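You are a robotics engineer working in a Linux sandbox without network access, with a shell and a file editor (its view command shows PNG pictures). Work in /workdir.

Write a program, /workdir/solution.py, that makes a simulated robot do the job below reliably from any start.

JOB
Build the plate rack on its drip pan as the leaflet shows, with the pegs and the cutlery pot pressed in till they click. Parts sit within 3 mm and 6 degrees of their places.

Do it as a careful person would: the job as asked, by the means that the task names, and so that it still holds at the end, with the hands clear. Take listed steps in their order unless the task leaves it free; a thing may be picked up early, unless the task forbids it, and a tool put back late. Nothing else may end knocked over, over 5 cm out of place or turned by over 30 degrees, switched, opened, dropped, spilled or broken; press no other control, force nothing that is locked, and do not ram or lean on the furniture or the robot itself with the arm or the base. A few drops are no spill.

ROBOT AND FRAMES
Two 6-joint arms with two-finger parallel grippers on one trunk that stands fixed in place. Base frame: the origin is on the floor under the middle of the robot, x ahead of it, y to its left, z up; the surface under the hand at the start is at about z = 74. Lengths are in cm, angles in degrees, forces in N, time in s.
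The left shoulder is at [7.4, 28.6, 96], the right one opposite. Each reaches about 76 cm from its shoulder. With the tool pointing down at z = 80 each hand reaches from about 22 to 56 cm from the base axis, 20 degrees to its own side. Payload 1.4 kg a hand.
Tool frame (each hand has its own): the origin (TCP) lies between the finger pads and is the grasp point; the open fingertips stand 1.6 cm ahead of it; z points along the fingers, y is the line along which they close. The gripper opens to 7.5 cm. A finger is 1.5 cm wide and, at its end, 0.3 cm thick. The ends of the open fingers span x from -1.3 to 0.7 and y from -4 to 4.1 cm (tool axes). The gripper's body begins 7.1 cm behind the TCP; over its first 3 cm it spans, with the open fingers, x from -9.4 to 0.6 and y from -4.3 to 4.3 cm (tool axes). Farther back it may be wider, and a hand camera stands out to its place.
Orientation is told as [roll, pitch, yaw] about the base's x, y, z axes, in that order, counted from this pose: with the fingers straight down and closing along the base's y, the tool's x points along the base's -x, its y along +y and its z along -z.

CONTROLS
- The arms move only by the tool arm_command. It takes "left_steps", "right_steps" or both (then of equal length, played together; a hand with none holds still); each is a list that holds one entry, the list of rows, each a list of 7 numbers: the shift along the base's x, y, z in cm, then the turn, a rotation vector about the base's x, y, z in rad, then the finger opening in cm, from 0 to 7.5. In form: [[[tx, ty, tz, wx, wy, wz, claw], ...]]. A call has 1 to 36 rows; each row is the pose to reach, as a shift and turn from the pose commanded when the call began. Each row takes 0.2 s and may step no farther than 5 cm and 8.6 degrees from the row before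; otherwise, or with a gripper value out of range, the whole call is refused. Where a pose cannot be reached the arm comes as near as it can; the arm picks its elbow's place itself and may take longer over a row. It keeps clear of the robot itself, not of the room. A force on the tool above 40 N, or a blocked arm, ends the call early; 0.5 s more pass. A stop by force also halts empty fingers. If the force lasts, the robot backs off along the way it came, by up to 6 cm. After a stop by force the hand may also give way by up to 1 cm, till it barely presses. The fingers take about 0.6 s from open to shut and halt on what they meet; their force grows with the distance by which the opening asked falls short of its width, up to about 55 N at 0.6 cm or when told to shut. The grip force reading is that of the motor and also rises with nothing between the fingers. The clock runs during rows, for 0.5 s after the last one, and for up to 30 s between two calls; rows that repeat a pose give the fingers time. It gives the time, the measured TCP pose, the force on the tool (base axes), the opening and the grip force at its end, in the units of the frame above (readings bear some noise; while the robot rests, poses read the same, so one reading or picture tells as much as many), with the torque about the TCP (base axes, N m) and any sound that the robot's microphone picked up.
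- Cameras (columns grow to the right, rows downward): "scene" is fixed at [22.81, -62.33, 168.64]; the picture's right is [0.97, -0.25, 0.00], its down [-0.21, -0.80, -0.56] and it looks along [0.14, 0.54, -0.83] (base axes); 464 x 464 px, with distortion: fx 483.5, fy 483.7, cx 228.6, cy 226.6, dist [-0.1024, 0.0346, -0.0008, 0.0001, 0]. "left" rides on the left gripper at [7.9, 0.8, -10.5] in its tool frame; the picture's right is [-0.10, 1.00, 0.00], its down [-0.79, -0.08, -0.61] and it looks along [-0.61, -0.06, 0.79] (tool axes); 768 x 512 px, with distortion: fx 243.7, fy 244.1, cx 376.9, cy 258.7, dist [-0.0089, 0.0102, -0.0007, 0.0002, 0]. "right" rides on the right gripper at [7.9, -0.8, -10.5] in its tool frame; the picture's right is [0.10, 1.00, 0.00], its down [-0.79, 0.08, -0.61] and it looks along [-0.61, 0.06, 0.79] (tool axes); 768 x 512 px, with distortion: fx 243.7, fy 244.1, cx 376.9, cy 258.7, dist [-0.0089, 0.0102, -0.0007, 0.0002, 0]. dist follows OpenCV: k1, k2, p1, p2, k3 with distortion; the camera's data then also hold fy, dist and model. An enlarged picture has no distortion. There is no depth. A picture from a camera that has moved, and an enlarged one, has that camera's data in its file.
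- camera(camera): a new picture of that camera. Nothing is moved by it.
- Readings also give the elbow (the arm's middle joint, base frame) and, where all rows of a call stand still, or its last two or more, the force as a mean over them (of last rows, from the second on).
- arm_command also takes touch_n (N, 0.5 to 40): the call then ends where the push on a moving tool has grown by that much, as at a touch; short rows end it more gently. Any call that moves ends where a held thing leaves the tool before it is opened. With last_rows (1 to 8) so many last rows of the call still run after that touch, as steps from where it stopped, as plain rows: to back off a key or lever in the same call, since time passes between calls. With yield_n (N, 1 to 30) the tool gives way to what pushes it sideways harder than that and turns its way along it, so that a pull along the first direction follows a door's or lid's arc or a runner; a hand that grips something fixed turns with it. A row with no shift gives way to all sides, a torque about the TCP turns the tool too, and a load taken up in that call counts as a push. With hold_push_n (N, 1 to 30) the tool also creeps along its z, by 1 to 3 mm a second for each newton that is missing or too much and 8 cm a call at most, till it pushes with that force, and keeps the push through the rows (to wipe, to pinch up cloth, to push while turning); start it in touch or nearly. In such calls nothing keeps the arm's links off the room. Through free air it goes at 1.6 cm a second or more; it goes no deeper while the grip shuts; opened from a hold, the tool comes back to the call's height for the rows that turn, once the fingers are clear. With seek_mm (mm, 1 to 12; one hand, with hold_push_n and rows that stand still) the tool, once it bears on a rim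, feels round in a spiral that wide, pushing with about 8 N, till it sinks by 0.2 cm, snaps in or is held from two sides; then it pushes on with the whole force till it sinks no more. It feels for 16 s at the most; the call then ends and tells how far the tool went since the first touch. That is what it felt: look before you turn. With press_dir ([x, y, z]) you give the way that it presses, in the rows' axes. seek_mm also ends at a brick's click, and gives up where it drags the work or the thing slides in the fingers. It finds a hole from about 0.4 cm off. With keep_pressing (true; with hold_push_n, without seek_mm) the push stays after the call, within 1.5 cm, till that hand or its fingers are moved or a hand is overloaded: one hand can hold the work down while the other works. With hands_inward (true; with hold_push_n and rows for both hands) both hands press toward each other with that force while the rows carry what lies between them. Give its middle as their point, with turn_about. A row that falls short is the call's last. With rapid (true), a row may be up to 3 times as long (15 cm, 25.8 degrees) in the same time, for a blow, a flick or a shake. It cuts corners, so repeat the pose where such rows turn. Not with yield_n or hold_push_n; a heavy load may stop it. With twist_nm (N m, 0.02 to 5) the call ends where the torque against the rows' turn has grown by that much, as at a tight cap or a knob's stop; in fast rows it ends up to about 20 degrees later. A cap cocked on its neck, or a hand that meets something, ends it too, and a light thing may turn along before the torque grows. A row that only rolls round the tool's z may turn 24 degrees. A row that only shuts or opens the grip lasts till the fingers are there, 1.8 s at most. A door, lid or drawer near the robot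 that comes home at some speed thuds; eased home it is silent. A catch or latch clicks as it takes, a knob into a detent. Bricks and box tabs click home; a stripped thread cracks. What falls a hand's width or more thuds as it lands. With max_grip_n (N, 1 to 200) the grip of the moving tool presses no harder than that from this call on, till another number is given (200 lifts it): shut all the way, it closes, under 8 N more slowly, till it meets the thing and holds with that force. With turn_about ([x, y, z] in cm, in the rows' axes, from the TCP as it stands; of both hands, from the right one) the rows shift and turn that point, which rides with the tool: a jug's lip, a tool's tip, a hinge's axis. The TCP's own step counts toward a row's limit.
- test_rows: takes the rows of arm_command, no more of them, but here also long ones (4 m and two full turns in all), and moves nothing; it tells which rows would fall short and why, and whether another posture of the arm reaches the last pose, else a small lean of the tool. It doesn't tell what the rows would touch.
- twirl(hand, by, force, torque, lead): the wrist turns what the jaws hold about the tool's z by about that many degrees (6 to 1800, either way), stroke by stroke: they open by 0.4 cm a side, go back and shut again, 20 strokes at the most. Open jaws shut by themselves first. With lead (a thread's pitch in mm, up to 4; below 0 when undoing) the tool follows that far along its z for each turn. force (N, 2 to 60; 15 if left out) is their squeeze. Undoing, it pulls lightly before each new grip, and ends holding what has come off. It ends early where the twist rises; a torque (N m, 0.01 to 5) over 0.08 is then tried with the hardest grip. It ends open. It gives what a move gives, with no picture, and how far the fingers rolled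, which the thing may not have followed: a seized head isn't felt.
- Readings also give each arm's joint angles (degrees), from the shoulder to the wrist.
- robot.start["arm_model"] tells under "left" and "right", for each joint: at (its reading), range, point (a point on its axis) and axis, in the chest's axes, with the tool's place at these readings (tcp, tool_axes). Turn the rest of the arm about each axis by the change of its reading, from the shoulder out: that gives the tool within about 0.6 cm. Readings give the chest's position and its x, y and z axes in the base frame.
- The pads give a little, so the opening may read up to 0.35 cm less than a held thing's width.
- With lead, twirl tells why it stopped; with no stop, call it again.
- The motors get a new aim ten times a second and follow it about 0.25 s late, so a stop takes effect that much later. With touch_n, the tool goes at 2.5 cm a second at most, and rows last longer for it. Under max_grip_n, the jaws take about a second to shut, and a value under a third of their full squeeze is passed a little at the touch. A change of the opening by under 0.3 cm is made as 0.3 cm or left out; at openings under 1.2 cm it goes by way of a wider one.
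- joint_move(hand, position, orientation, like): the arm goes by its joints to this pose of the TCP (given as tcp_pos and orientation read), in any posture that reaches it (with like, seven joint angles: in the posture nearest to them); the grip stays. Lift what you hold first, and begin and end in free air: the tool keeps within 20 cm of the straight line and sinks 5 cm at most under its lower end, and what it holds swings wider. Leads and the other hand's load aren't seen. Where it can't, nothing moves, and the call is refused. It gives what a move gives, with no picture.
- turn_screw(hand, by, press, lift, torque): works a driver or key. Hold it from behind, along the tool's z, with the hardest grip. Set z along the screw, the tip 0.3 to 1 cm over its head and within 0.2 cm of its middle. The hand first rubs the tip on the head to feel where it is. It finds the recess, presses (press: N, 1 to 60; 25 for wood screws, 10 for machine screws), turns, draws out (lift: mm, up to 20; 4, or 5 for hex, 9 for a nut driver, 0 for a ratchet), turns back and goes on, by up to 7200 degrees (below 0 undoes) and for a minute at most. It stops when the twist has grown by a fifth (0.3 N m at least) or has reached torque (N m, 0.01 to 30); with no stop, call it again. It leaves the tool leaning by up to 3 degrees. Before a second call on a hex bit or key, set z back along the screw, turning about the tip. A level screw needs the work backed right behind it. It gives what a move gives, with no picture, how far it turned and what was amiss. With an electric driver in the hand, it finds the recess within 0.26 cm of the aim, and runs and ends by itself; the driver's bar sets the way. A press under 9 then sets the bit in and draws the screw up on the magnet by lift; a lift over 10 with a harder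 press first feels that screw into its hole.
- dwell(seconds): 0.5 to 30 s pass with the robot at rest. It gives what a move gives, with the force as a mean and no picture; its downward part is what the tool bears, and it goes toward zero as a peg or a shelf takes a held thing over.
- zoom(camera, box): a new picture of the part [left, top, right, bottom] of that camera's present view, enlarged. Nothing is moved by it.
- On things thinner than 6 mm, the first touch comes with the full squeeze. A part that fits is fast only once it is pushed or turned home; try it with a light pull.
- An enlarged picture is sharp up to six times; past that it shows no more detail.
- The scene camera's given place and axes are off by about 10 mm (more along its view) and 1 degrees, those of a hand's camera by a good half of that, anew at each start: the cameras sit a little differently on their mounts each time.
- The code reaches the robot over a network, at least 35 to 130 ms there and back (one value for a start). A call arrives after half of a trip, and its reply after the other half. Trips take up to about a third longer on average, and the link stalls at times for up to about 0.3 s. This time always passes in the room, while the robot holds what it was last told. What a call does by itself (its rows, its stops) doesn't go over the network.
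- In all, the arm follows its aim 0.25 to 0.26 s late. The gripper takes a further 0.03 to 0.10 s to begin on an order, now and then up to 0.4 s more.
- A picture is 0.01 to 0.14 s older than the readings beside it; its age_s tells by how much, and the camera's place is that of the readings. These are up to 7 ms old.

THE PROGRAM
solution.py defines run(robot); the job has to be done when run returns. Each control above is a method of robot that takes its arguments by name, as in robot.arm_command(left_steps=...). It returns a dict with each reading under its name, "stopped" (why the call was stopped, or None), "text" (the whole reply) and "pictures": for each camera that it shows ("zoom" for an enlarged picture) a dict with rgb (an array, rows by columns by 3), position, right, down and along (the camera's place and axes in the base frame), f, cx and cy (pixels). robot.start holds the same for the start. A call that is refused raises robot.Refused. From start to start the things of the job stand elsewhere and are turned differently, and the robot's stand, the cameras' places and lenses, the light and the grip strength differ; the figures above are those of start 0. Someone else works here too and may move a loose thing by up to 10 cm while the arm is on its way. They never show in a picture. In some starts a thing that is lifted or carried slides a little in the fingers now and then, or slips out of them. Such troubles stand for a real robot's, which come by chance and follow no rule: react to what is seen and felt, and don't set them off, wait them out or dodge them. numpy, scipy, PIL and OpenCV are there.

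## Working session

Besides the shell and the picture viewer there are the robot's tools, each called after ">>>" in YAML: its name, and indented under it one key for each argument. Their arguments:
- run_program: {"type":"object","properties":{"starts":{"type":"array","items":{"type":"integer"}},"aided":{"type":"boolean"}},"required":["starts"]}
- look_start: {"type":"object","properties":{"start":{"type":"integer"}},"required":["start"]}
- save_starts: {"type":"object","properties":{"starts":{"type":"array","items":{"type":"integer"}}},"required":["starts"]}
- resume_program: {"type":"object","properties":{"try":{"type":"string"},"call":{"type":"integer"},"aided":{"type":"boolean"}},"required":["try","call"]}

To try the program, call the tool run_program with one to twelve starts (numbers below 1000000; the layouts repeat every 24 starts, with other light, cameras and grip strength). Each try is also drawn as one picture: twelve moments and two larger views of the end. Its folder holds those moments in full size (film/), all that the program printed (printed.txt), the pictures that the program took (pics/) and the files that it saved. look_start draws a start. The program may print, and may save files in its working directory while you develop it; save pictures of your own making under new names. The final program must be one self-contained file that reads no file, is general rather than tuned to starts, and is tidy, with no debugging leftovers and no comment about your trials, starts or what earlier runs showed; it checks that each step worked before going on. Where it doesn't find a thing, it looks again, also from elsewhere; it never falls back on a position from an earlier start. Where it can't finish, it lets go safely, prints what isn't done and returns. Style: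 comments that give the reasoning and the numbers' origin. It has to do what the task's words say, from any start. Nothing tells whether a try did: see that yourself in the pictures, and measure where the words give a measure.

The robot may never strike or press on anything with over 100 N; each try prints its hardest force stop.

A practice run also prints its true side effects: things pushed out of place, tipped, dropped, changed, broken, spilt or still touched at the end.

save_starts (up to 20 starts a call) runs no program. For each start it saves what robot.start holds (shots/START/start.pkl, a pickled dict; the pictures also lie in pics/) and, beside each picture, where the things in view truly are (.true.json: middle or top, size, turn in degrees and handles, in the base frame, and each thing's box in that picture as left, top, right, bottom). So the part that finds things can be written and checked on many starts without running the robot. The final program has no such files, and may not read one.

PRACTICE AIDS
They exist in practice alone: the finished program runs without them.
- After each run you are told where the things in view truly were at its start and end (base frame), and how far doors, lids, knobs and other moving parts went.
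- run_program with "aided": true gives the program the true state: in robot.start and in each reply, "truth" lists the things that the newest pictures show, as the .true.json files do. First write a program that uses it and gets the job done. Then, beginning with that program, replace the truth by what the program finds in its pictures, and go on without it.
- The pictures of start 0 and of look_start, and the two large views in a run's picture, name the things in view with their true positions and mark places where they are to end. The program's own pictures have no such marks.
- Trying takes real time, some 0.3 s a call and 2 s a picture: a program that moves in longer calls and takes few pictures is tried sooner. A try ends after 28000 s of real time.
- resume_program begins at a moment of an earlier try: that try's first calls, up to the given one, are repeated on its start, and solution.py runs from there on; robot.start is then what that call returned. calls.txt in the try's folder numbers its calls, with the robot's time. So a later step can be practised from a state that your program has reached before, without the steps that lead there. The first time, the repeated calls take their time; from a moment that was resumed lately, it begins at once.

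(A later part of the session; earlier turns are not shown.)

View /workdir/tmp/a.png

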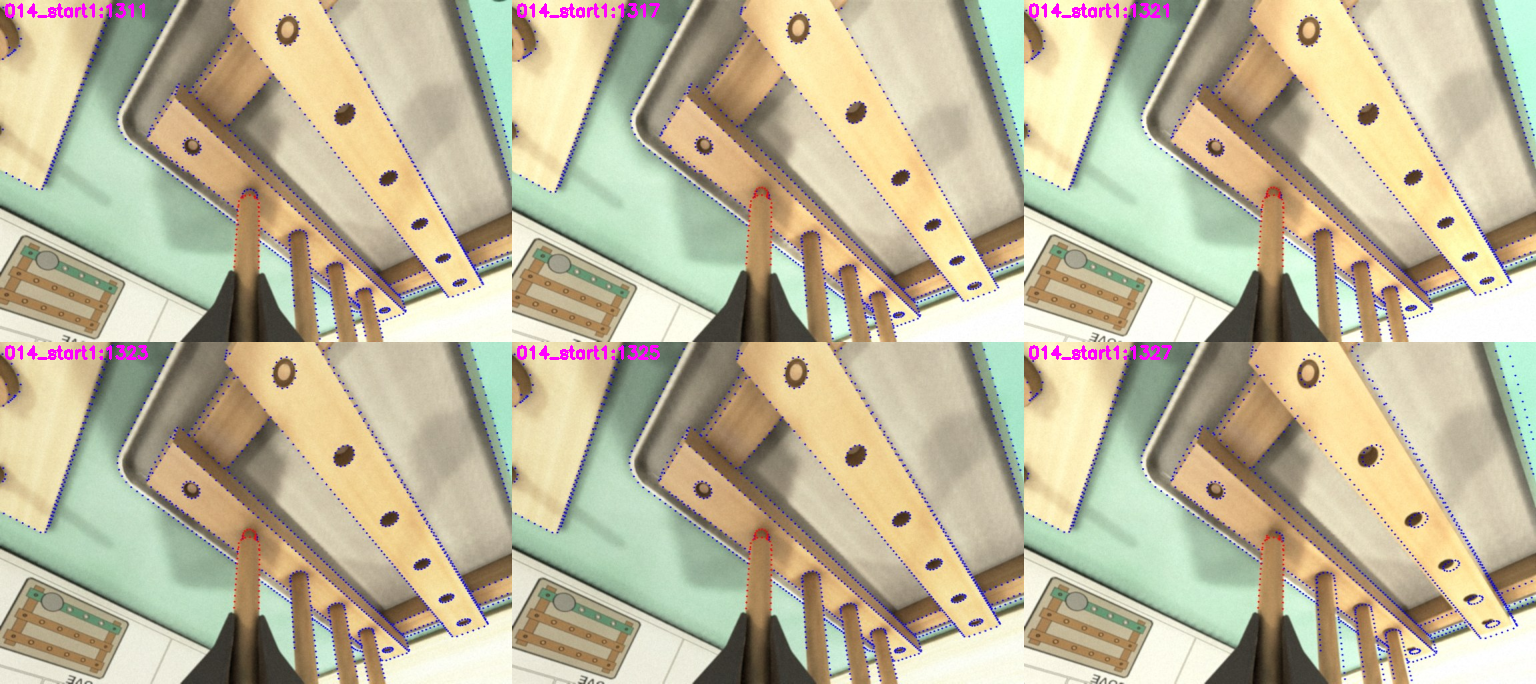

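```bash
cd /workdir; wc -l src/*; cat src/a_geom.py src/b_kin.py src/c_shapes.py
```

```text
  104 src/a_geom.py
   87 src/b_kin.py
  213 src/c_shapes.py
  172 src/d_view.py
  169 src/e_world.py
  181 src/f_arm.py
   88 src/g_plan.py
  127 src/h_grasp.py
  169 src/i_find.py
  173 src/j_job.py
  281 src/k_rack.py
 1764 total
import itertools
import math

import cv2
import numpy as np
from scipy import ndimage
from scipy.linalg import block_diag
from scipy.sparse.csgraph import dijkstra
from scipy.spatial.distance import cdist
from scipy.spatial.transform import Rotation

# ---------------------------------------------------------------------------------------------
# Poses are 4 x 4 matrices (cm). A step is a shift and a rotation vector (rad), six numbers.
# ---------------------------------------------------------------------------------------------

UP = np.array([0.0, 0.0, 1.0])
FINGERS_DOWN = np.diag([-1.0, 1.0, -1.0])  # the tool's axes at orientation [0, 0, 0]


def pose(position=(0, 0, 0), rotation=None):
    out = np.eye(4)
    out[:3, 3] = position
    if rotation is not None:
        out[:3, :3] = rotation
    return out


def turn(vector):
    return cv2.Rodrigues(np.array(vector, float))[0]


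def yawed(degrees):
    return turn([0, 0, math.radians(degrees)])


def yaw_of(vector):
    return math.degrees(math.atan2(vector[1], vector[0]))


def wrap(degrees, period=360):
    return (degrees + period / 2) % period - period / 2


def norm(vector):
    return np.linalg.norm(vector, axis=-1)


def unit(vector):
    return vector / (norm(vector)[..., None] + 1e-12)


def angle_between(a, b):
    return math.degrees(math.atan2(norm(np.cross(a, b)), np.dot(a, b)))


def inv(frame):
    return pose(-frame[:3, :3].T @ frame[:3, 3], frame[:3, :3].T)


def apply(frame, points):
    return np.asarray(points, float) @ frame[:3, :3].T + frame[:3, 3]


def raised(frame, height):
    return pose(height * UP) @ frame


def nudged(frame, step):
    """The frame shifted and turned about its own origin, in its parent's axes."""
    return pose(frame[:3, 3] + step[:3], turn(step[3:]) @ frame[:3, :3])


def gap(frame, start):
    """The step that nudged() needs to get from start to frame."""
    return np.r_[frame[:3, 3] - start[:3, 3], Rotation.from_matrix(frame[:3, :3] @ start[:3, :3].T).as_rotvec()]


def aligned(frame, axis, direction):
    """The frame turned the shortest way till its axis number `axis` has this direction."""
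    pivot = unit(np.cross(frame[:3, axis], direction))
    return nudged(frame, np.r_[0, 0, 0, pivot * math.radians(angle_between(frame[:3, axis], direction))])


def carried(lever):
    """The matrix that takes a small step of a rigid body at one point to the point `lever` away."""
    out = np.eye(6)
    out[:3, 3:] = np.cross(np.eye(3), lever).T
    return out


def in_axes(frame):
    """The matrix that takes a step from the frame's axes to its parent's."""
    return block_diag(frame[:3, :3], frame[:3, :3])


def spread(shift, degrees):
    """Covariance of a step from its standard deviations, one for all axes or one for each."""
    return np.diag(np.r_[np.broadcast_to(shift, 3), np.radians(np.broadcast_to(degrees, 3))] ** 2)


def tool_pose(position, heading, lean):
    """Fingers closing level, the camera looking toward `heading`, and the fingers swung from
    straight down toward that heading by `lean` (degrees)."""
    return pose(position, yawed(heading) @ turn([0, -math.radians(lean), 0]) @ FINGERS_DOWN)


# ---------------------------------------------------------------------------------------------
# Arm kinematics
# ---------------------------------------------------------------------------------------------

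class Linkage:
    """One arm in closed form, sized from robot.start["arm_model"]. Its methods also take stacks.

    Joint vectors (rad) are alike for both arms: azimuth, shoulder, elbow, wrist pitch, wrist
    swing and roll, the last two being zero with the camera on the robot's side of the hand."""

    def __init__(self, model, chest):
        point = np.array(model["point"]) + chest
        axis = np.array(model["axis"])
        tcp, tool_z = np.array(model["tcp"]) + chest, -axis[6] * np.sign(axis[6][2])
        self.base = np.r_[point[0][:2], point[1][2]]
        self.offset = norm(point[1] - self.base)
        self.upper, self.fore = norm(point[3] - point[1]), norm(point[4] - point[3])
        wrist = point[5] + axis[5] * ((point[4] - point[5]) @ axis[5])
        self.neck = norm(wrist - point[4])
        self.length = (tcp - wrist) @ tool_z
        self.crank = norm(tcp - wrist - self.length * tool_z)
        self.kink = math.radians(model["at"][3] - angle_between(point[3] - point[1], point[4] - point[3]))
        self.limits = np.radians(np.delete(model["range"], 2, axis=0))
        self.limits[0] = np.sort(self.limits[0] * axis[0][2])
        self.limits[2, 0] = max(self.limits[2, 0], self.kink + 0.15)  # a straight elbow is no use
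        self.limits[4] -= math.pi / 2

    def chain(self, q):
        """The tool's pose, and a point on and the direction of each joint's axis."""
        q = np.moveaxis(q, -1, 0)[..., None]
        out = np.cos(q[0]) * [1, 0, 0] + np.sin(q[0]) * [0, 1, 0]
        side = np.cos(q[0]) * [0, 1, 0] - np.sin(q[0]) * [1, 0, 0]

        def along(angle):
            return out * np.sin(angle) + UP * np.cos(angle)

        shoulder = self.base + self.offset * out
        elbow = shoulder + self.upper * along(q[1])
        pitch = elbow + self.fore * along(q[1] + q[2] - self.kink)
        neck, hinge = along(q[1] + q[2] + q[3]), along(q[1] + q[2] + q[3] - math.pi / 2)
        wrist = pitch + self.neck * neck
        z = neck * np.cos(q[4]) + side * np.sin(q[4])
        unrolled = side * np.cos(q[4]) - neck * np.sin(q[4])
        x = -hinge * np.cos(q[5]) + unrolled * np.sin(q[5])
        y = unrolled * np.cos(q[5]) + hinge * np.sin(q[5])
        tool = np.tile(np.eye(4), z.shape[:-1] + (1, 1))
        tool[..., :3, :] = np.stack([x, y, z, wrist + self.length * z + self.crank * x], -1)
        return (tool, np.stack([self.base + 0 * z, shoulder, elbow, pitch, wrist, wrist], -2),
                np.stack([UP + 0 * z, side, side, side, hinge, z], -2))

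    def joints(self, tool):
        """The joint vector with the elbow up that gives this pose; the elbow is straight if none does."""
        x, y, z, tcp = np.moveaxis(tool[..., :3, :], -1, 0)
        wrist = tcp - self.length * z - self.crank * x - self.base
        out = unit(wrist * [1, 1, 0])
        neck = np.arctan2((z * out).sum(-1), z[..., 2]) % math.tau
        swing = np.arcsin(np.clip(out[..., 0] * z[..., 1] - out[..., 1] * z[..., 0], -1, 1))
        far = norm(wrist[..., :2]) - self.offset - self.neck * np.sin(neck)
        high = wrist[..., 2] - self.neck * np.cos(neck)
        bend = np.arccos(np.clip((far ** 2 + high ** 2 - self.upper ** 2 - self.fore ** 2)
                                 / (2 * self.upper * self.fore), -1, 1))
        shoulder = np.arctan2(far, high) - np.arctan2(self.fore * np.sin(bend), self.upper + self.fore * np.cos(bend))
        hinge = UP * np.sin(neck)[..., None] - out * np.cos(neck)[..., None]
        roll = np.arctan2((y * hinge).sum(-1), -(x * hinge).sum(-1))
        elbow = bend + self.kink
        return np.stack([np.arctan2(out[..., 1], out[..., 0]), shoulder, elbow, neck - shoulder - elbow, swing, roll], -1)

    def slack(self, q):
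        """Degrees to the nearest joint limit."""
        return np.degrees(np.minimum(q - self.limits[:, 0], self.limits[:, 1] - q).min(-1))

    def jacobian(self, q):
        """The tool's step for a turn of each joint."""
        tool, points, axes = self.chain(q)
        return np.c_[np.cross(axes, tool[:3, 3] - points), axes].T

    def weight_torques(self, q):
        """N m on each joint, from rough masses (kg): only their run over the postures matters."""
        tool, points, axes = self.chain(q)
        roll_axis = points[..., 5, :] + 5.5 * tool[..., :3, 2]
        loads = [(1.0, points[..., 1:3, :].mean(-2), 1), (0.5, points[..., 2, :], 1),
                 (0.7, points[..., 2:4, :].mean(-2), 2), (0.35, points[..., 3, :], 2), (0.5, points[..., 4, :], 3),
                 (0.95, roll_axis + 0.6 * tool[..., :3, 0], 5)]
        return sum((np.cross(at[..., None, :] - points, -0.0981 * mass * UP) * axes).sum(-1) * (np.arange(6) <= last)
                   for mass, at, last in loads)


# ---------------------------------------------------------------------------------------------
# The kit. Sizes (cm) are measured on enlarged hand-camera pictures. A part's frame has z up as
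# the part sits in the rack, x along its length, and its origin in the face that it rests on.
# ---------------------------------------------------------------------------------------------

TABLE_Z = 74.0
BOARD = np.array([25.9, 31.9, 0.8])      # the board that the pegs stand on
PAN_HALF, PAN_RIM, PAN_FLOOR, PAN_CORNER = np.array([15.83, 11.13]), 1.37, 0.4, 1.6
LUG_HEIGHT = 0.4                         # of the pockets that take the feet
FOOT = np.array([18.9, 2.32, 2.2])
PIN_X, PIN_RADIUS, PIN_HEIGHT = (-6.8, 0.0, 6.8), 0.4, 1.5
RAIL = np.array([28.0, 2.8, 1.78])
PIN_HOLE_X, PEG_HOLE_X, HOLE_RADIUS, POT_HOLE_RADIUS = 12.0, (-7.5, -2.5, 2.5, 7.5), 0.48, 0.8
PEG_RADIUS, CAP_RADIUS, CAP_HEIGHT, TENON_RADIUS, TENON = 0.65, 0.83, 1.1, 0.4, 1.2
CHAMFER = 0.15                           # on the ends of pins and tenons
PEG_HEIGHT = {"long peg": 10.5, "short peg": 6.4}
POT_RADIUS, POT_HEIGHT, POT_WALL, STUB_RADIUS = 2.9, 8.4, 0.2, 0.73
COLLAR_RADIUS, COLLAR_TOP = 0.99, 2.12
RING_AT, RING_RADIUS, RING_TOP = (0.0, -10.0), 2.3, 2.2
STAND_SLOTS = ([("long peg", (x, y)) for y in (12.5, 6.25) for x in (-9, -3, 3, 9)]
               + [("short peg", (x, 0)) for x in (-9, -3, 3)])


def stroke(points, outward, shade=0, mark=0, spacing=0.4):
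    """Outline rows along a run of points: point, tangent, outward direction, shade and mark.

    shade is +1 where the inside is darker, -1 where it is lighter and 0 where that is open.
    mark is 1 on the features that tell a part from its neighbours and from shadows."""
    points = np.asarray(points, float)
    run = np.r_[0, np.cumsum(norm(np.diff(points, axis=0)))]
    count = max(2, round(run[-1] / spacing))
    at = (np.arange(count) + 0.5) * run[-1] / count
    piece = np.searchsorted(run, at) - 1
    tangent = unit(np.diff(points, axis=0))[piece]
    outward = np.cross(tangent, UP) if outward is None else np.tile(outward, (count, 1))
    return np.c_[points[piece] + tangent * (at - run[piece])[:, None], tangent, outward, np.tile([shade, mark], (count, 1))]


def circle(x, y, z, radius, shade=0, mark=1):
    angle = np.linspace(0, math.tau, max(14, int(radius * 16)), endpoint=False)
    outward = np.c_[np.cos(angle), np.sin(angle), 0 * angle]
    return np.c_[[x, y, z] + radius * outward, np.cross(UP, outward), outward, np.tile([shade, mark], (len(angle), 1))]


class Shape:
    """Boxes (middle, size), upright rods (x, y, bottom, top, radius) and lines that show on them."""

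    def __init__(self, boxes=(), rods=(), lines=(), plain=()):
        self.boxes, self.rods, self.lines, self.plain = list(boxes), list(rods), list(lines), list(plain)
        solids = [(*middle, *np.divide(size, 2), 0) for middle, size in self.boxes + self.plain]
        solids += [(x, y, (low + high) / 2, r, r, (high - low) / 2, 1) for x, y, low, high, r in self.rods]
        solids = np.reshape(solids, (-1, 7))
        self.middles, self.halves, self.round = solids[:, :3], solids[:, 3:6], solids[:, 6] > 0
        self.low, self.high = (self.middles - self.halves).min(0), (self.middles + self.halves).max(0)

    def bearing(self, other, x, y, z):
        """This shape with another one, made of rods and lines, standing on it."""
        rods = [np.add(rod, (x, y, z, z, 0)) for rod in other.rods]
        lines = [rows + np.r_[x, y, z, np.zeros(8)] for rows in other.lines]
        return Shape(self.boxes, self.rods + rods, self.lines + lines, self.plain)

    def outline(self, eye):
        """The rows of all edges that face the eye."""
        rows = list(self.lines)
        for middle, half in zip(self.middles[:len(self.boxes)], self.halves):
            for axis, a, b in ((0, 1, 2), (1, 2, 0), (2, 0, 1)):
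                for sa, sb in itertools.product((-1, 1), repeat=2):
                    if half[axis] > 0.5 and (sa * (eye - middle)[a] > half[a] or sb * (eye - middle)[b] > half[b]):
                        corner, run = np.zeros(3), np.zeros(3)
                        corner[[a, b]], run[axis] = (sa, sb), half[axis] - 0.1
                        rows.append(stroke([middle + corner * half - run, middle + corner * half + run], corner))
        for x, y, low, high, radius in self.rods:
            toward = math.atan2(eye[1] - y, eye[0] - x)
            aside = math.acos(radius / max(radius, math.hypot(eye[0] - x, eye[1] - y)))
            for angle in (toward - aside, toward + aside) if high - low > 0.5 else ():
                outward = np.array([math.cos(angle), math.sin(angle), 0])
                ends = [[x, y, low + 0.15], [x, y, high - 0.15]] + radius * outward
                rows.append(stroke(ends, outward, mark=high - low < 2, spacing=min(0.4, (high - low) / 6)))
        return np.vstack(rows)

    def hides(self, points, eye, shrink=0.06):
        """Which of the points lie behind one of the solids, shrunk a little, as seen from the eye."""
        start, ray, half = points[:, None] - self.middles, (eye - points)[:, None] + 1e-9, self.halves - shrink
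        near, far = (-half - start) / ray, (half - start) / ray
        enter, leave = np.minimum(near, far).max(-1), np.maximum(near, far).min(-1)
        closest = -(start * ray)[..., :2].sum(-1) / (ray ** 2)[..., :2].sum(-1)
        closest = np.clip(closest, np.maximum(enter, 0), leave)
        through = ~self.round | (norm((start + closest[..., None] * ray)[..., :2]) < half[:, 0])
        return ((enter < leave) & (leave > 0) & (enter < 1) & through).any(1)

    def distance(self, points):
        off = np.abs(points[:, None] - self.middles)
        off[:, self.round, :2] = norm(off[:, self.round, :2])[..., None] * [1, 0]
        off -= self.halves
        return (norm(np.maximum(off, 0)) + np.minimum(off.max(-1), 0)).min(-1)

    def balls(self):
        """Rows of x, y, z and radius along each solid's longest axis, as thick as the solid."""
        rows = []
        for middle, half in zip(self.middles, self.halves):
            radius = np.sort(half)[1]
            run = np.eye(3)[half.argmax()] * (half.max() - 0.6 * radius)
            count = int(2 * half.max() / max(radius, 0.6)) + 1 if half.min() > 0.2 else 0
            rows.append(np.linspace((*(middle - run), radius), (*(middle + run), radius), count))
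        return np.vstack(rows)


class Balls:
    """A solid made of balls, given as rows of x, y, z and radius."""

    def __init__(self, rows):
        self.middles, self.radii = rows[:, :3], rows[:, 3]
        self.low, self.high = self.middles.min(0), self.middles.max(0)

    def hides(self, points, eye):
        ray = unit(eye - points)
        along = (self.middles @ ray.T).T - (points * ray).sum(1, keepdims=True)
        return ((along > 0) & (cdist(points, self.middles, "sqeuclidean") - along ** 2 < self.radii ** 2)).any(1)

    def distance(self, points):
        return (cdist(points, self.middles) - self.radii).min(1)


def block(size):
    return (0, 0, size[2] / 2), size


def pan_shape():
    angle = np.linspace(0, math.tau, 32, endpoint=False) + math.pi / 32
    way = np.c_[np.cos(angle), np.sin(angle)]
    rim = np.c_[(PAN_HALF - PAN_CORNER) * np.sign(way) + PAN_CORNER * way, np.full(32, PAN_RIM)]
    walls = [block([*2 * PAN_HALF, PAN_FLOOR])]
    for sign in (-1, 1):
        walls.append(((sign * (PAN_HALF[0] - 0.3), 0, 0.65), (0.5, 2 * PAN_HALF[1] - 1, 1.3)))
        walls.append(((0, sign * (PAN_HALF[1] - 0.3), 0.65), (2 * PAN_HALF[0] - 1, 0.5, 1.3)))
    return Shape(lines=[stroke(np.r_[rim, rim[:1]], None, shade=-1, mark=1)], plain=walls)


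def rail_shape(last_radius):
    holes = [(x, HOLE_RADIUS) for x in (-PIN_HOLE_X, PIN_HOLE_X) + PEG_HOLE_X[:3]] + [(PEG_HOLE_X[3], last_radius)]
    return Shape([block(RAIL)], lines=[circle(x, 0, RAIL[2], radius, shade=1) for x, radius in holes])


def peg_shape(height, cap):
    rods = [(0, 0, -TENON, 0, TENON_RADIUS), (0, 0, 0, height - cap, PEG_RADIUS)]
    lines = [circle(0, 0, -TENON + CHAMFER, TENON_RADIUS), circle(0, 0, 0, PEG_RADIUS)]
    if cap:
        rods.append((0, 0, height - cap, height, CAP_RADIUS))
        lines.append(circle(0, 0, height - cap, CAP_RADIUS))
    return Shape(rods=rods, lines=lines + [circle(0, 0, height, CAP_RADIUS if cap else PEG_RADIUS)])


def pot_shape():
    bevel = 0.33
    return Shape(rods=[(0, 0, -TENON, 0, STUB_RADIUS), (0, 0, 0, bevel, POT_RADIUS - POT_WALL), (0, 0, bevel, POT_HEIGHT, POT_RADIUS)],
                 lines=[circle(0, 0, -TENON + 0.08, STUB_RADIUS), circle(0, 0, 0, STUB_RADIUS),
                        circle(0, 0, 0, POT_RADIUS - POT_WALL, mark=0), circle(0, 0, bevel, POT_RADIUS, mark=0),
                        circle(0, 0, POT_HEIGHT, POT_RADIUS, mark=0), circle(0, 0, POT_HEIGHT, POT_RADIUS - POT_WALL, shade=1)])


def stand_shape(slots):
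    """The peg board with its collars, the pot's ring, and pegs in the given slots."""
    shape = Shape([block(BOARD)],
                  [(x, y, BOARD[2], COLLAR_TOP, COLLAR_RADIUS) for _, (x, y) in STAND_SLOTS]
                  + [(*RING_AT, BOARD[2], RING_TOP, RING_RADIUS)],
                  [circle(x, y, z, radius, shade) for _, (x, y) in STAND_SLOTS for z, radius, shade in (
                      (BOARD[2], COLLAR_RADIUS, 1), (COLLAR_TOP, COLLAR_RADIUS, 0), (COLLAR_TOP, HOLE_RADIUS, 1))]
                  + [circle(*RING_AT, RING_TOP, RING_RADIUS)])
    for kind, (x, y) in slots:
        shape = shape.bearing(SHAPES[kind], x, y, COLLAR_TOP)
    return shape


SHAPES = {
    "pan": pan_shape(),
    "foot": Shape([block(FOOT)], [(x, 0, FOOT[2], FOOT[2] + PIN_HEIGHT - CHAMFER, PIN_RADIUS) for x in PIN_X],
                  [circle(x, 0, FOOT[2] + z, PIN_RADIUS) for x in PIN_X for z in (0, PIN_HEIGHT - CHAMFER)]),
    "plain rail": rail_shape(HOLE_RADIUS),
    "green rail": rail_shape(POT_HOLE_RADIUS),
    "long peg": peg_shape(PEG_HEIGHT["long peg"], 0),
    "short peg": peg_shape(PEG_HEIGHT["short peg"], CAP_HEIGHT),
    "pot": pot_shape(),
}
SHAPES["stand"] = stand_shape(STAND_SLOTS)

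# A finger's silhouette as the hand camera sees it (tool axes, y from the finger's inner face):
# down the back edge, across the tip and up the outer front edge.
FINGER = np.array([(-3.1, 0, -2.1), (-0.64, 0, 1.21), (0.6, 0, 1.21), (0.6, 0.25, 1.21), (0.6, 0.47, 0),
                   (0.6, 0.75, -1.5), (0.6, 1.59, -3.5)])


def finger_outline(opening):
    sides = [(FINGER + [0, opening / 2, 0]) * [1, sign, 1] for sign in (-1, 1)]
    return np.vstack([stroke(side[part], np.multiply(outward, [1, sign, 1]), shade=1, mark=1, spacing=0.2)
                      for side, sign in zip(sides, (-1, 1))
                      for part, outward in ((slice(0, 3), (0, -1, 0)), (slice(2, 4), (0, 0, 1)), (slice(3, 7), (0, 1, 0)))])


def hand_balls(opening):
    """The hand as rows of x, y, z and radius in the tool's frame. A finger is a wedge that widens
    toward -x; behind the palm come the motor, the camera's bracket and the camera."""
    finger = np.vstack([
        np.linspace((0.45, 0.15, 1.4, 0.2), (0.2, 0.4, -1.5, 0.4), 5),
        np.linspace((0.0, 0.6, -2.6, 0.6), (-0.6, 1.25, -5.8, 1.25), 3),
        np.linspace((-0.4, 0.15, 1.4, 0.2), (-3.0, 0.4, -1.5, 0.45), 6),
        np.linspace((-4.0, 0.6, -2.8, 0.65), (-8.4, 1.2, -6.0, 1.25), 4),
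        [(-1.4, 0.4, -1.4, 0.45), (-2.0, 0.8, -3.4, 0.8), (-3.6, 1.25, -5.6, 1.25)]]) + [0, opening / 2, 0, 0]
    palm = [(x, y, -8.0, 1.35) for x in (-8.4, -5.8, -3.2, -0.7) for y in (-3.2, -1.1, 1.1, 3.2)]
    return np.vstack([finger, finger * [1, -1, 1, 1], palm,
                      np.linspace((-4.4, 0, -11.5, 3.1), (-4.4, 0, -17.5, 3.3), 3),
                      np.linspace((0.0, 0, -11.5, 1.1), (6.0, 0, -11.5, 1.1), 4), [(8.5, 0, -11.3, 2.4)]])
```

```bash
cd /workdir; cat src/d_view.py src/e_world.py
```

```text
# ---------------------------------------------------------------------------------------------
# Pictures, and fitting outlines to their edges
# ---------------------------------------------------------------------------------------------

EDGE_BINS = 8          # directions that edges are sorted into
EDGE_WORTH = 40        # the errors along an outline are alike, so it counts as this many points at most
DICE = np.random.default_rng(0)


def camera_pose(picture):
    axes = np.column_stack([picture["right"], picture["down"], picture["along"]])
    return pose(picture["position"], Rotation.from_matrix(axes).as_matrix())


def edge_bins(normals):
    return np.round(np.arctan2(normals[:, 1], normals[:, 0]) * EDGE_BINS / math.pi).astype(int) % EDGE_BINS


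class Fit:
    """How a part lies in a picture: the step from where it was expected, that step's covariance,
    how well each outline point met an edge (0 to 1), and which of the points are marks."""

    def __init__(self, step, cov, met, marked):
        self.step, self.cov, self.met, self.marked = step, cov, met, marked
        self.support, self.score = met.mean(), met @ (1 + marked)
        self.marks = met[marked].mean() if marked.sum() > 8 else self.support


class View:
    """An enlarged (hence undistorted) picture and the pose `eye` of the camera that took it."""

    def __init__(self, picture, eye):
        self.rgb, self.eye = np.ascontiguousarray(picture["rgb"], np.uint8), eye
        self.f, self.centre = float(picture["f"]), np.array([picture["cx"], picture["cy"]], float) - 0.33
        self.size = np.array(self.rgb.shape[1::-1])
        # Hue counts more than lightness, because shadows draw edges in lightness alone.
        lab = cv2.cvtColor(self.rgb.astype(np.float32) / 255, cv2.COLOR_RGB2Lab) * np.float32([1, 1.5, 1.5])
        self.lab = cv2.GaussianBlur(lab, (0, 0), 0.9)
        grain = max(0.1, float(np.median(norm(self.lab[::4, 2::4] - self.lab[::4, :-2:4]))) / 2)
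        self.faint = 2.5 * grain + 0.3  # the contrast at which an edge counts half
        self.covered = np.zeros(self.rgb.shape[:2], np.uint8)
        self.maps, self.arm, self.q = {}, None, None

    def pixels(self, local):
        """Where points given in the camera's frame show."""
        return self.centre + self.f * local[..., :2] / np.maximum(local[..., 2:], 0.1)

    def project(self, points):
        return self.pixels(apply(inv(self.eye), points))

    def on_level(self, pixels, z):
        """The points at height z that show at these pixels."""
        flat = (np.asarray(pixels, float) - self.centre) / self.f
        ray = np.concatenate([flat, np.ones_like(flat[..., :1])], -1) @ self.eye[:3, :3].T
        return self.eye[:3, 3] + ray * ((z - self.eye[2, 3]) / np.minimum(ray[..., 2:], -1e-3))

    def cover_gripper(self, mount, opening, margin):
        """Mask the fingers and the palm; mount is the camera's pose in the tool's frame."""
        finger = np.r_[FINGER, [(0.6, 2.7, -6.3), (0.6, 0, -6.3), (-7, 0, -4.3)]] + [0, opening / 2, 0]
        palm = [(0.8, y, z) for y in (-5, 5) for z in (-5.3, -9)]
        self.covered[:] = 0
        for part in (finger, finger * [1, -1, 1], palm):
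            corners = apply(inv(mount), part)
            corners = np.concatenate([corners + [dx, dy, 0] for dx in (-margin, margin) for dy in (-margin, margin)])
            cv2.fillConvexPoly(self.covered, cv2.convexHull(self.pixels(corners).astype(np.int32)), 1)

    def shows(self, pixels, margin=3):
        inside = ((pixels >= margin) & (pixels < self.size - 1 - margin)).all(-1)
        at = np.where(inside[..., None], pixels, 0).astype(int)
        return inside & (self.covered[at[..., 1], at[..., 0]] == 0)

    def sample(self, pixels, image):
        flat = pixels.reshape(len(pixels), -1, 2).astype(np.float32)
        values = cv2.remap(image, flat, None, cv2.INTER_LINEAR, borderMode=cv2.BORDER_REPLICATE)
        return values.reshape(pixels.shape[:-1] + values.shape[2:])

    def lay_out(self, rows, frame):
        """For outline rows of a part at this pose: their pixels, outward normals, pixels per cm,
        and the pixels' shift with a step of the part."""
        seen = inv(self.eye) @ frame
        local = apply(seen, rows[:, :3])
        at, depth = self.pixels(local), np.maximum(local[:, 2:], 0.1)
        normal = unit(self.pixels(local + 0.01 * rows[:, 3:6] @ seen[:3, :3].T) - at)[:, ::-1] * [1, -1]
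        outward = self.pixels(local + 0.01 * rows[:, 6:9] @ seen[:3, :3].T) - at
        normal *= np.where((normal * outward).sum(1) < 0, -1, 1)[:, None]
        shift = (self.eye[:3, :2].T - (local[:, :2] / depth)[..., None] * self.eye[:3, 2]) * (self.f / depth)[..., None]
        lever = rows[:, :3] @ frame[:3, :3].T
        return at, normal, self.f / depth[:, 0], np.concatenate([shift, np.cross(lever[:, None], shift)], -1)

    def edge_maps(self, reach):
        """At half size, for each direction: how good an edge there is within `reach` pixels."""
        if not self.maps:
            small = cv2.resize(self.lab, None, fx=0.5, fy=0.5, interpolation=cv2.INTER_AREA)
            gx, gy = cv2.Sobel(small, -1, 1, 0, scale=1 / 12), cv2.Sobel(small, -1, 0, 1, scale=1 / 12)
            xx, xy, yy = (gx * gx).sum(2), (gx * gy).sum(2), (gy * gy).sum(2)
            angles = np.arange(EDGE_BINS) * math.pi / EDGE_BINS
            across = np.sqrt(np.abs([c * c * xx + 2 * c * s * xy + s * s * yy
                                     for c, s in zip(np.cos(angles).tolist(), np.sin(angles).tolist())]))
            contrast = np.maximum(0, across - 1.5 * np.roll(across, EDGE_BINS // 2, 0))
            self.maps[0] = contrast / (contrast + self.faint) * (self.covered[::2, ::2] == 0)
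        if reach not in self.maps:
            disc = cv2.getStructuringElement(cv2.MORPH_ELLIPSE, (2 * (reach // 3) + 1,) * 2)
            self.maps[reach] = np.array([cv2.GaussianBlur(cv2.dilate(layer, disc), (0, 0), reach / 5)
                                         for layer in self.maps[0]])
        return self.maps[reach]

    def search(self, rows, frame, prior):
        """The step, drawn from the prior covariance, that lays the outline best on the edges.
        Many are tried on blurred edges, then the best are varied on ever sharper ones."""
        rows = rows[::len(rows) // 160 + 1]
        at, normal, _, shift = self.lay_out(rows, frame)
        stiffness, root = np.einsum("nij,nik->jk", shift, shift) / len(rows), np.linalg.cholesky(prior)
        widths = np.sqrt(np.abs(np.linalg.eigvalsh(root.T @ stiffness @ root)))
        if widths.max() < 1.5:
            return np.zeros(6)
        bins = edge_bins(normal)
        reach = next((r for r in (2, 4, 8) if np.maximum(1, 3 * widths / r).prod() < 3000), 16)
        count = int(min(6000, 100 + 2 * np.maximum(1, 3 * widths / reach).prod()))
        steps, weights = 1.3 * DICE.standard_normal((count, 6)) @ root.T, 1 + rows[:, 10]
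        steps[0] = 0
        while True:
            maps = self.edge_maps(reach)
            x, y = ((at[:, k] + steps @ shift[:, k].T + 0.5).clip(0, self.size[k] - 1).astype(int) // 2 for k in (0, 1))
            score = maps[bins, y, x] @ weights / weights.sum()
            score -= 0.002 * (np.linalg.solve(root, steps.T) ** 2).sum(0)
            best = steps[np.argsort(-score)[:30]]
            if reach == 1:
                return best[0]
            reach //= 2
            near = np.linalg.cholesky(np.linalg.inv(np.linalg.inv(prior) + stiffness / (0.7 * reach) ** 2))
            steps = np.r_[best, np.repeat(best, 30, 0) + DICE.standard_normal((900, 6)) @ near.T]

    def edges_near(self, at, normal, shade, reach):
        """The offsets along the normals and the strengths (0 to 1) of the three best edges near each point."""
        offsets = np.arange(-reach - 2, reach + 3)
        across = at[:, None] + offsets[:, None] * normal[:, None]
        aside = np.array([-1.2, 0, 1.2])[:, None] * (normal[:, ::-1] * [1, -1])[:, None]
        profile = self.sample(across[:, :, None] + aside[:, None], self.lab).mean(2)
        slope = (profile[:, 2:] - profile[:, :-2]) / 2
        contrast = np.where(shade[:, None] == 0, norm(slope), np.maximum(1e-3, slope[..., 0] * shade[:, None]))
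        before, middle, after = contrast[:, :-2], contrast[:, 1:-1], contrast[:, 2:]
        peak = middle / (middle + self.faint) * ((middle > before) & (middle >= after) & self.shows(across[:, 2:-2]))
        exact = offsets[2:-2] + 0.5 * (after - before) / np.maximum(2 * middle - before - after, 1e-6)
        best = np.argsort(-peak, axis=1)[:, :3]
        peak = np.take_along_axis(peak, best, 1)
        return np.take_along_axis(exact, best, 1) * (peak > 0), peak * (peak > 0.3)

    def fit(self, outline, frame, prior):
        """Fit a part that is expected at `frame`; outline(frame) gives its visible rows."""
        rows = outline(frame)
        if len(rows) < 15:
            return None
        step, doubt = self.search(rows, frame, prior), np.linalg.inv(prior)
        for reach in (6, 3):
            rows = outline(nudged(frame, step))
            if len(rows) < 15:
                return None
            at, normal, scale, shift = self.lay_out(rows, nudged(frame, step))
            slope = np.einsum("ni,nij->nj", normal, shift)
            noise = np.hypot(0.5, 0.02 * scale)  # half a pixel, and 0.2 mm for the shapes' bevels
            offsets, strengths = self.edges_near(at, normal, rows[:, 9], round(reach * np.median(noise)) + 1)
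            share, start = min(1.0, EDGE_WORTH / len(rows)), step
            for blur in np.geomspace(reach / 2, 1, 5):
                miss = (offsets - (slope @ (step - start))[:, None]) / (blur * noise[:, None])
                weight = strengths ** 2 * np.exp(-0.5 * miss ** 2)
                weight *= share / (weight.sum(1, keepdims=True) + 0.05)
                scaled = slope / (blur * noise[:, None])
                cov = np.linalg.inv(doubt + scaled.T @ (scaled * weight.sum(1)[:, None]))
                step = step + cov @ (scaled.T @ (weight * miss).sum(1) - doubt @ step)
        return Fit(step, cov, (strengths * np.exp(-0.5 * (miss / 1.5) ** 2)).max(1), rows[:, 10] > 0)


# ---------------------------------------------------------------------------------------------
# What is known: one Kalman filter over both arms' errors and the poses of all things
# ---------------------------------------------------------------------------------------------

FIT_FLOOR = spread(0.02, 0.06)   # what no single fit can be surer than, the shapes being approximate
GATE = 30                        # chi-square of six numbers that chance passes once in 25,000 times
ENOUGH = 0.33                    # share of an outline that meets edges; wrong places give about 0.2
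CLEAR = 0.7                      # a share that no other place will better


class Thing:
    """A part or a fixture. `frame` is in the base frame, or in the tool's while an arm holds it."""

    def __init__(self, kind, frame=None):
        self.kind, self.shape, self.frame = kind, SHAPES[kind], frame
        self.holder, self.slot, self.last_fit, self.riders = None, None, None, []

    def amend(self, step):
        self.frame = nudged(self.frame, step)

    @property
    def pose(self):
        return self.holder.tool @ self.frame if self.holder else self.frame


class World:
    def __init__(self):
        self.cov, self.members = np.zeros((0, 0)), []

    @property
    def things(self):
        return [member for member in self.members if isinstance(member, Thing)]

    def enter(self, member, cov):
        member.slot = np.arange(len(self.cov), len(self.cov) + len(cov))
        self.cov = block_diag(self.cov, cov)
        self.members.append(member)
        return member

    def forget(self, thing):
        self.members.remove(thing)
        self.cov = np.delete(np.delete(self.cov, thing.slot, 0), thing.slot, 1)
        for member in self.members:
            member.slot = member.slot - 6 * (member.slot > thing.slot[0])
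        thing.frame, thing.holder = thing.pose, None

    def state(self):
        return self.cov.copy(), [(member, dict(vars(member))) for member in self.members]

    def revert(self, state):
        self.cov, self.members = state[0].copy(), [member for member, _ in state[1]]
        for member, values in state[1]:
            vars(member).update(values)

    def wide(self, slot, matrix):
        """A matrix that acts on one member's numbers, widened to act on all."""
        out = np.zeros((len(matrix), len(self.cov)))
        out[:, slot] = matrix
        return out

    def remap(self, slot, matrix, added=0):
        """The errors in `slot` become matrix @ (all errors), plus new ones of covariance `added`."""
        rows = matrix @ self.cov
        self.cov[slot], self.cov[:, slot] = rows, rows.T
        self.cov[np.ix_(slot, slot)] = rows @ matrix.T + added

    def loosen(self, things, cov):
        """The things may have moved together; cov is in the axes of the first and about its origin."""
        first = things[0].frame
        lever = sum(self.wide(thing.slot, (carried(thing.frame[:3, 3] - first[:3, 3]) @ in_axes(first)).T)
                    for thing in things)
        self.cov += lever.T @ cov @ lever

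    def learn(self, matrix, prior, step, cov):
        """Take in that matrix @ errors, of covariance `prior` so far, is `step` with covariance `cov`."""
        gain = np.linalg.solve(prior, matrix @ self.cov).T
        self.cov -= gain @ (prior - cov) @ gain.T
        self.cov = (self.cov + self.cov.T) / 2
        change = gain @ step
        for member in self.members:
            member.amend(change[member.slot])

    def assume(self, thing, frame, cov, base=None):
        """Take in that the thing lies at `frame`, which may ride on a base, give or take cov in its axes."""
        matrix = self.wide(thing.slot, np.eye(6))
        if base:
            matrix -= self.wide(base.slot, carried(frame[:3, 3] - base.frame[:3, 3]))
        prior = matrix @ self.cov @ matrix.T + in_axes(frame) @ cov @ in_axes(frame).T
        self.learn(matrix, prior, gap(frame, thing.frame), 0)

    def spawn(self, thing, base, local, cov):
        """Enter a thing that sits at `local` in the frame of a base, give or take cov."""
        thing.frame = base.frame @ local
        self.enter(thing, cov)
        self.remap(thing.slot, self.wide(base.slot, carried(thing.frame[:3, 3] - base.frame[:3, 3])), cov)
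        return thing

    def hand_over(self, thing, arm):
        """From now on the thing rides with this arm's tool, or with none."""
        hand, at = arm or thing.holder, thing.pose
        ride = self.wide(hand.slot, carried(at[:3, 3] - hand.tool[:3, 3]) @ hand.tool_slopes())
        own = self.wide(thing.slot, np.eye(6))
        self.remap(thing.slot, in_axes(hand.tool).T @ (own - ride) if arm else in_axes(hand.tool) @ own + ride)
        thing.holder, thing.frame = arm, inv(hand.tool) @ at if arm else at

    def outline(self, view, thing):
        """A function from a pose of the thing to those of its rows that nothing known hides."""
        eye, shape = view.eye[:3, 3], thing.shape
        others = [(other.shape, inv(other.pose)) for other in self.members if other not in (thing, view.arm)]

        def visible(frame):
            rows = shape.outline(apply(inv(frame), eye))
            local = apply(inv(view.eye) @ frame, rows[:, :3])
            rows = rows[view.shows(view.pixels(local)) & (local[:, 2] > 3) & (norm(local) < 65)]
            for solid, back in [(shape, inv(frame))] + others:
                rows = rows[~solid.hides(apply(back @ frame, rows[:, :3]), apply(back, eye))]
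            return rows
        return visible

    def apparent(self, thing, arm, at):
        """How the errors make a thing at this pose seem to step in the arm's camera."""
        matrix = -self.wide(arm.slot, carried(at[:3, 3] - arm.eye[:3, 3]) @ arm.mount_slopes())
        if thing is None or thing.holder is arm:
            return matrix + (self.wide(thing.slot, in_axes(arm.tool)) if thing else 0)
        return (matrix + self.wide(thing.slot, np.eye(6))
                - self.wide(arm.slot, carried(at[:3, 3] - arm.tool[:3, 3]) @ arm.tool_slopes()))

    def see_fingers(self, view):
        """The fingers tell how the camera sits on its mount."""
        arm = view.arm
        rows, matrix = finger_outline(arm.width), self.apparent(None, arm, arm.tool)
        prior = matrix @ self.cov @ matrix.T + spread(0.05, 0.5)
        fit = view.fit(lambda frame: rows, arm.tool, prior)
        if fit.support > 0.6:
            self.learn(matrix, prior, fit.step, fit.cov)
        return fit.support > 0.6

    def see(self, thing, view, astray=None):
        """Fit a thing in the view and learn from it. `astray` is the covariance, in the thing's axes,
        of a move that it may have made unseen; that is only believed if it fits clearly better."""
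        view.eye, at = view.arm.eye, thing.pose
        matrix, outline = self.apparent(thing, view.arm, at), self.outline(view, thing)
        prior = matrix @ self.cov @ matrix.T + FIT_FLOOR
        fit = view.fit(outline, at, prior)
        if fit and astray is not None and min(fit.support, fit.marks) < CLEAR:
            wider = prior + in_axes(at) @ astray @ in_axes(at).T
            other = view.fit(outline, at, wider)
            if other and other.score > 1.15 * fit.score and min(other.support, other.marks) > ENOUGH:
                self.loosen([thing, *thing.riders], astray)
                fit, prior = other, wider
        thing.last_fit = fit
        if not fit or min(fit.support, fit.marks) < ENOUGH or fit.step @ np.linalg.solve(prior, fit.step) > GATE:
            return False
        # A long step is taken along slopes that only hold for short ones, so less is learnt from it.
        bent = spread(0.04 * norm(fit.step[:3]), 0.04 * math.degrees(norm(fit.step[3:])))
        self.learn(matrix, prior + bent, fit.step, fit.cov + 2 * bent)
        return True

    def reverse_if_better(self, thing, view, reversal):
        """Swap the ends of a thing that was just seen if its marks show clearly better that way."""
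        frame, loose = thing.frame @ reversal, spread(0.25, 1)
        fit = view.fit(self.outline(view, thing), frame, loose)
        better = fit and fit.marks > thing.last_fit.marks + 0.08 and fit.support > thing.last_fit.support - 0.03
        if better:
            self.remap(thing.slot, self.wide(thing.slot, carried(frame[:3, 3] - thing.frame[:3, 3])), loose)
            thing.frame = nudged(frame, fit.step)
        return better
```

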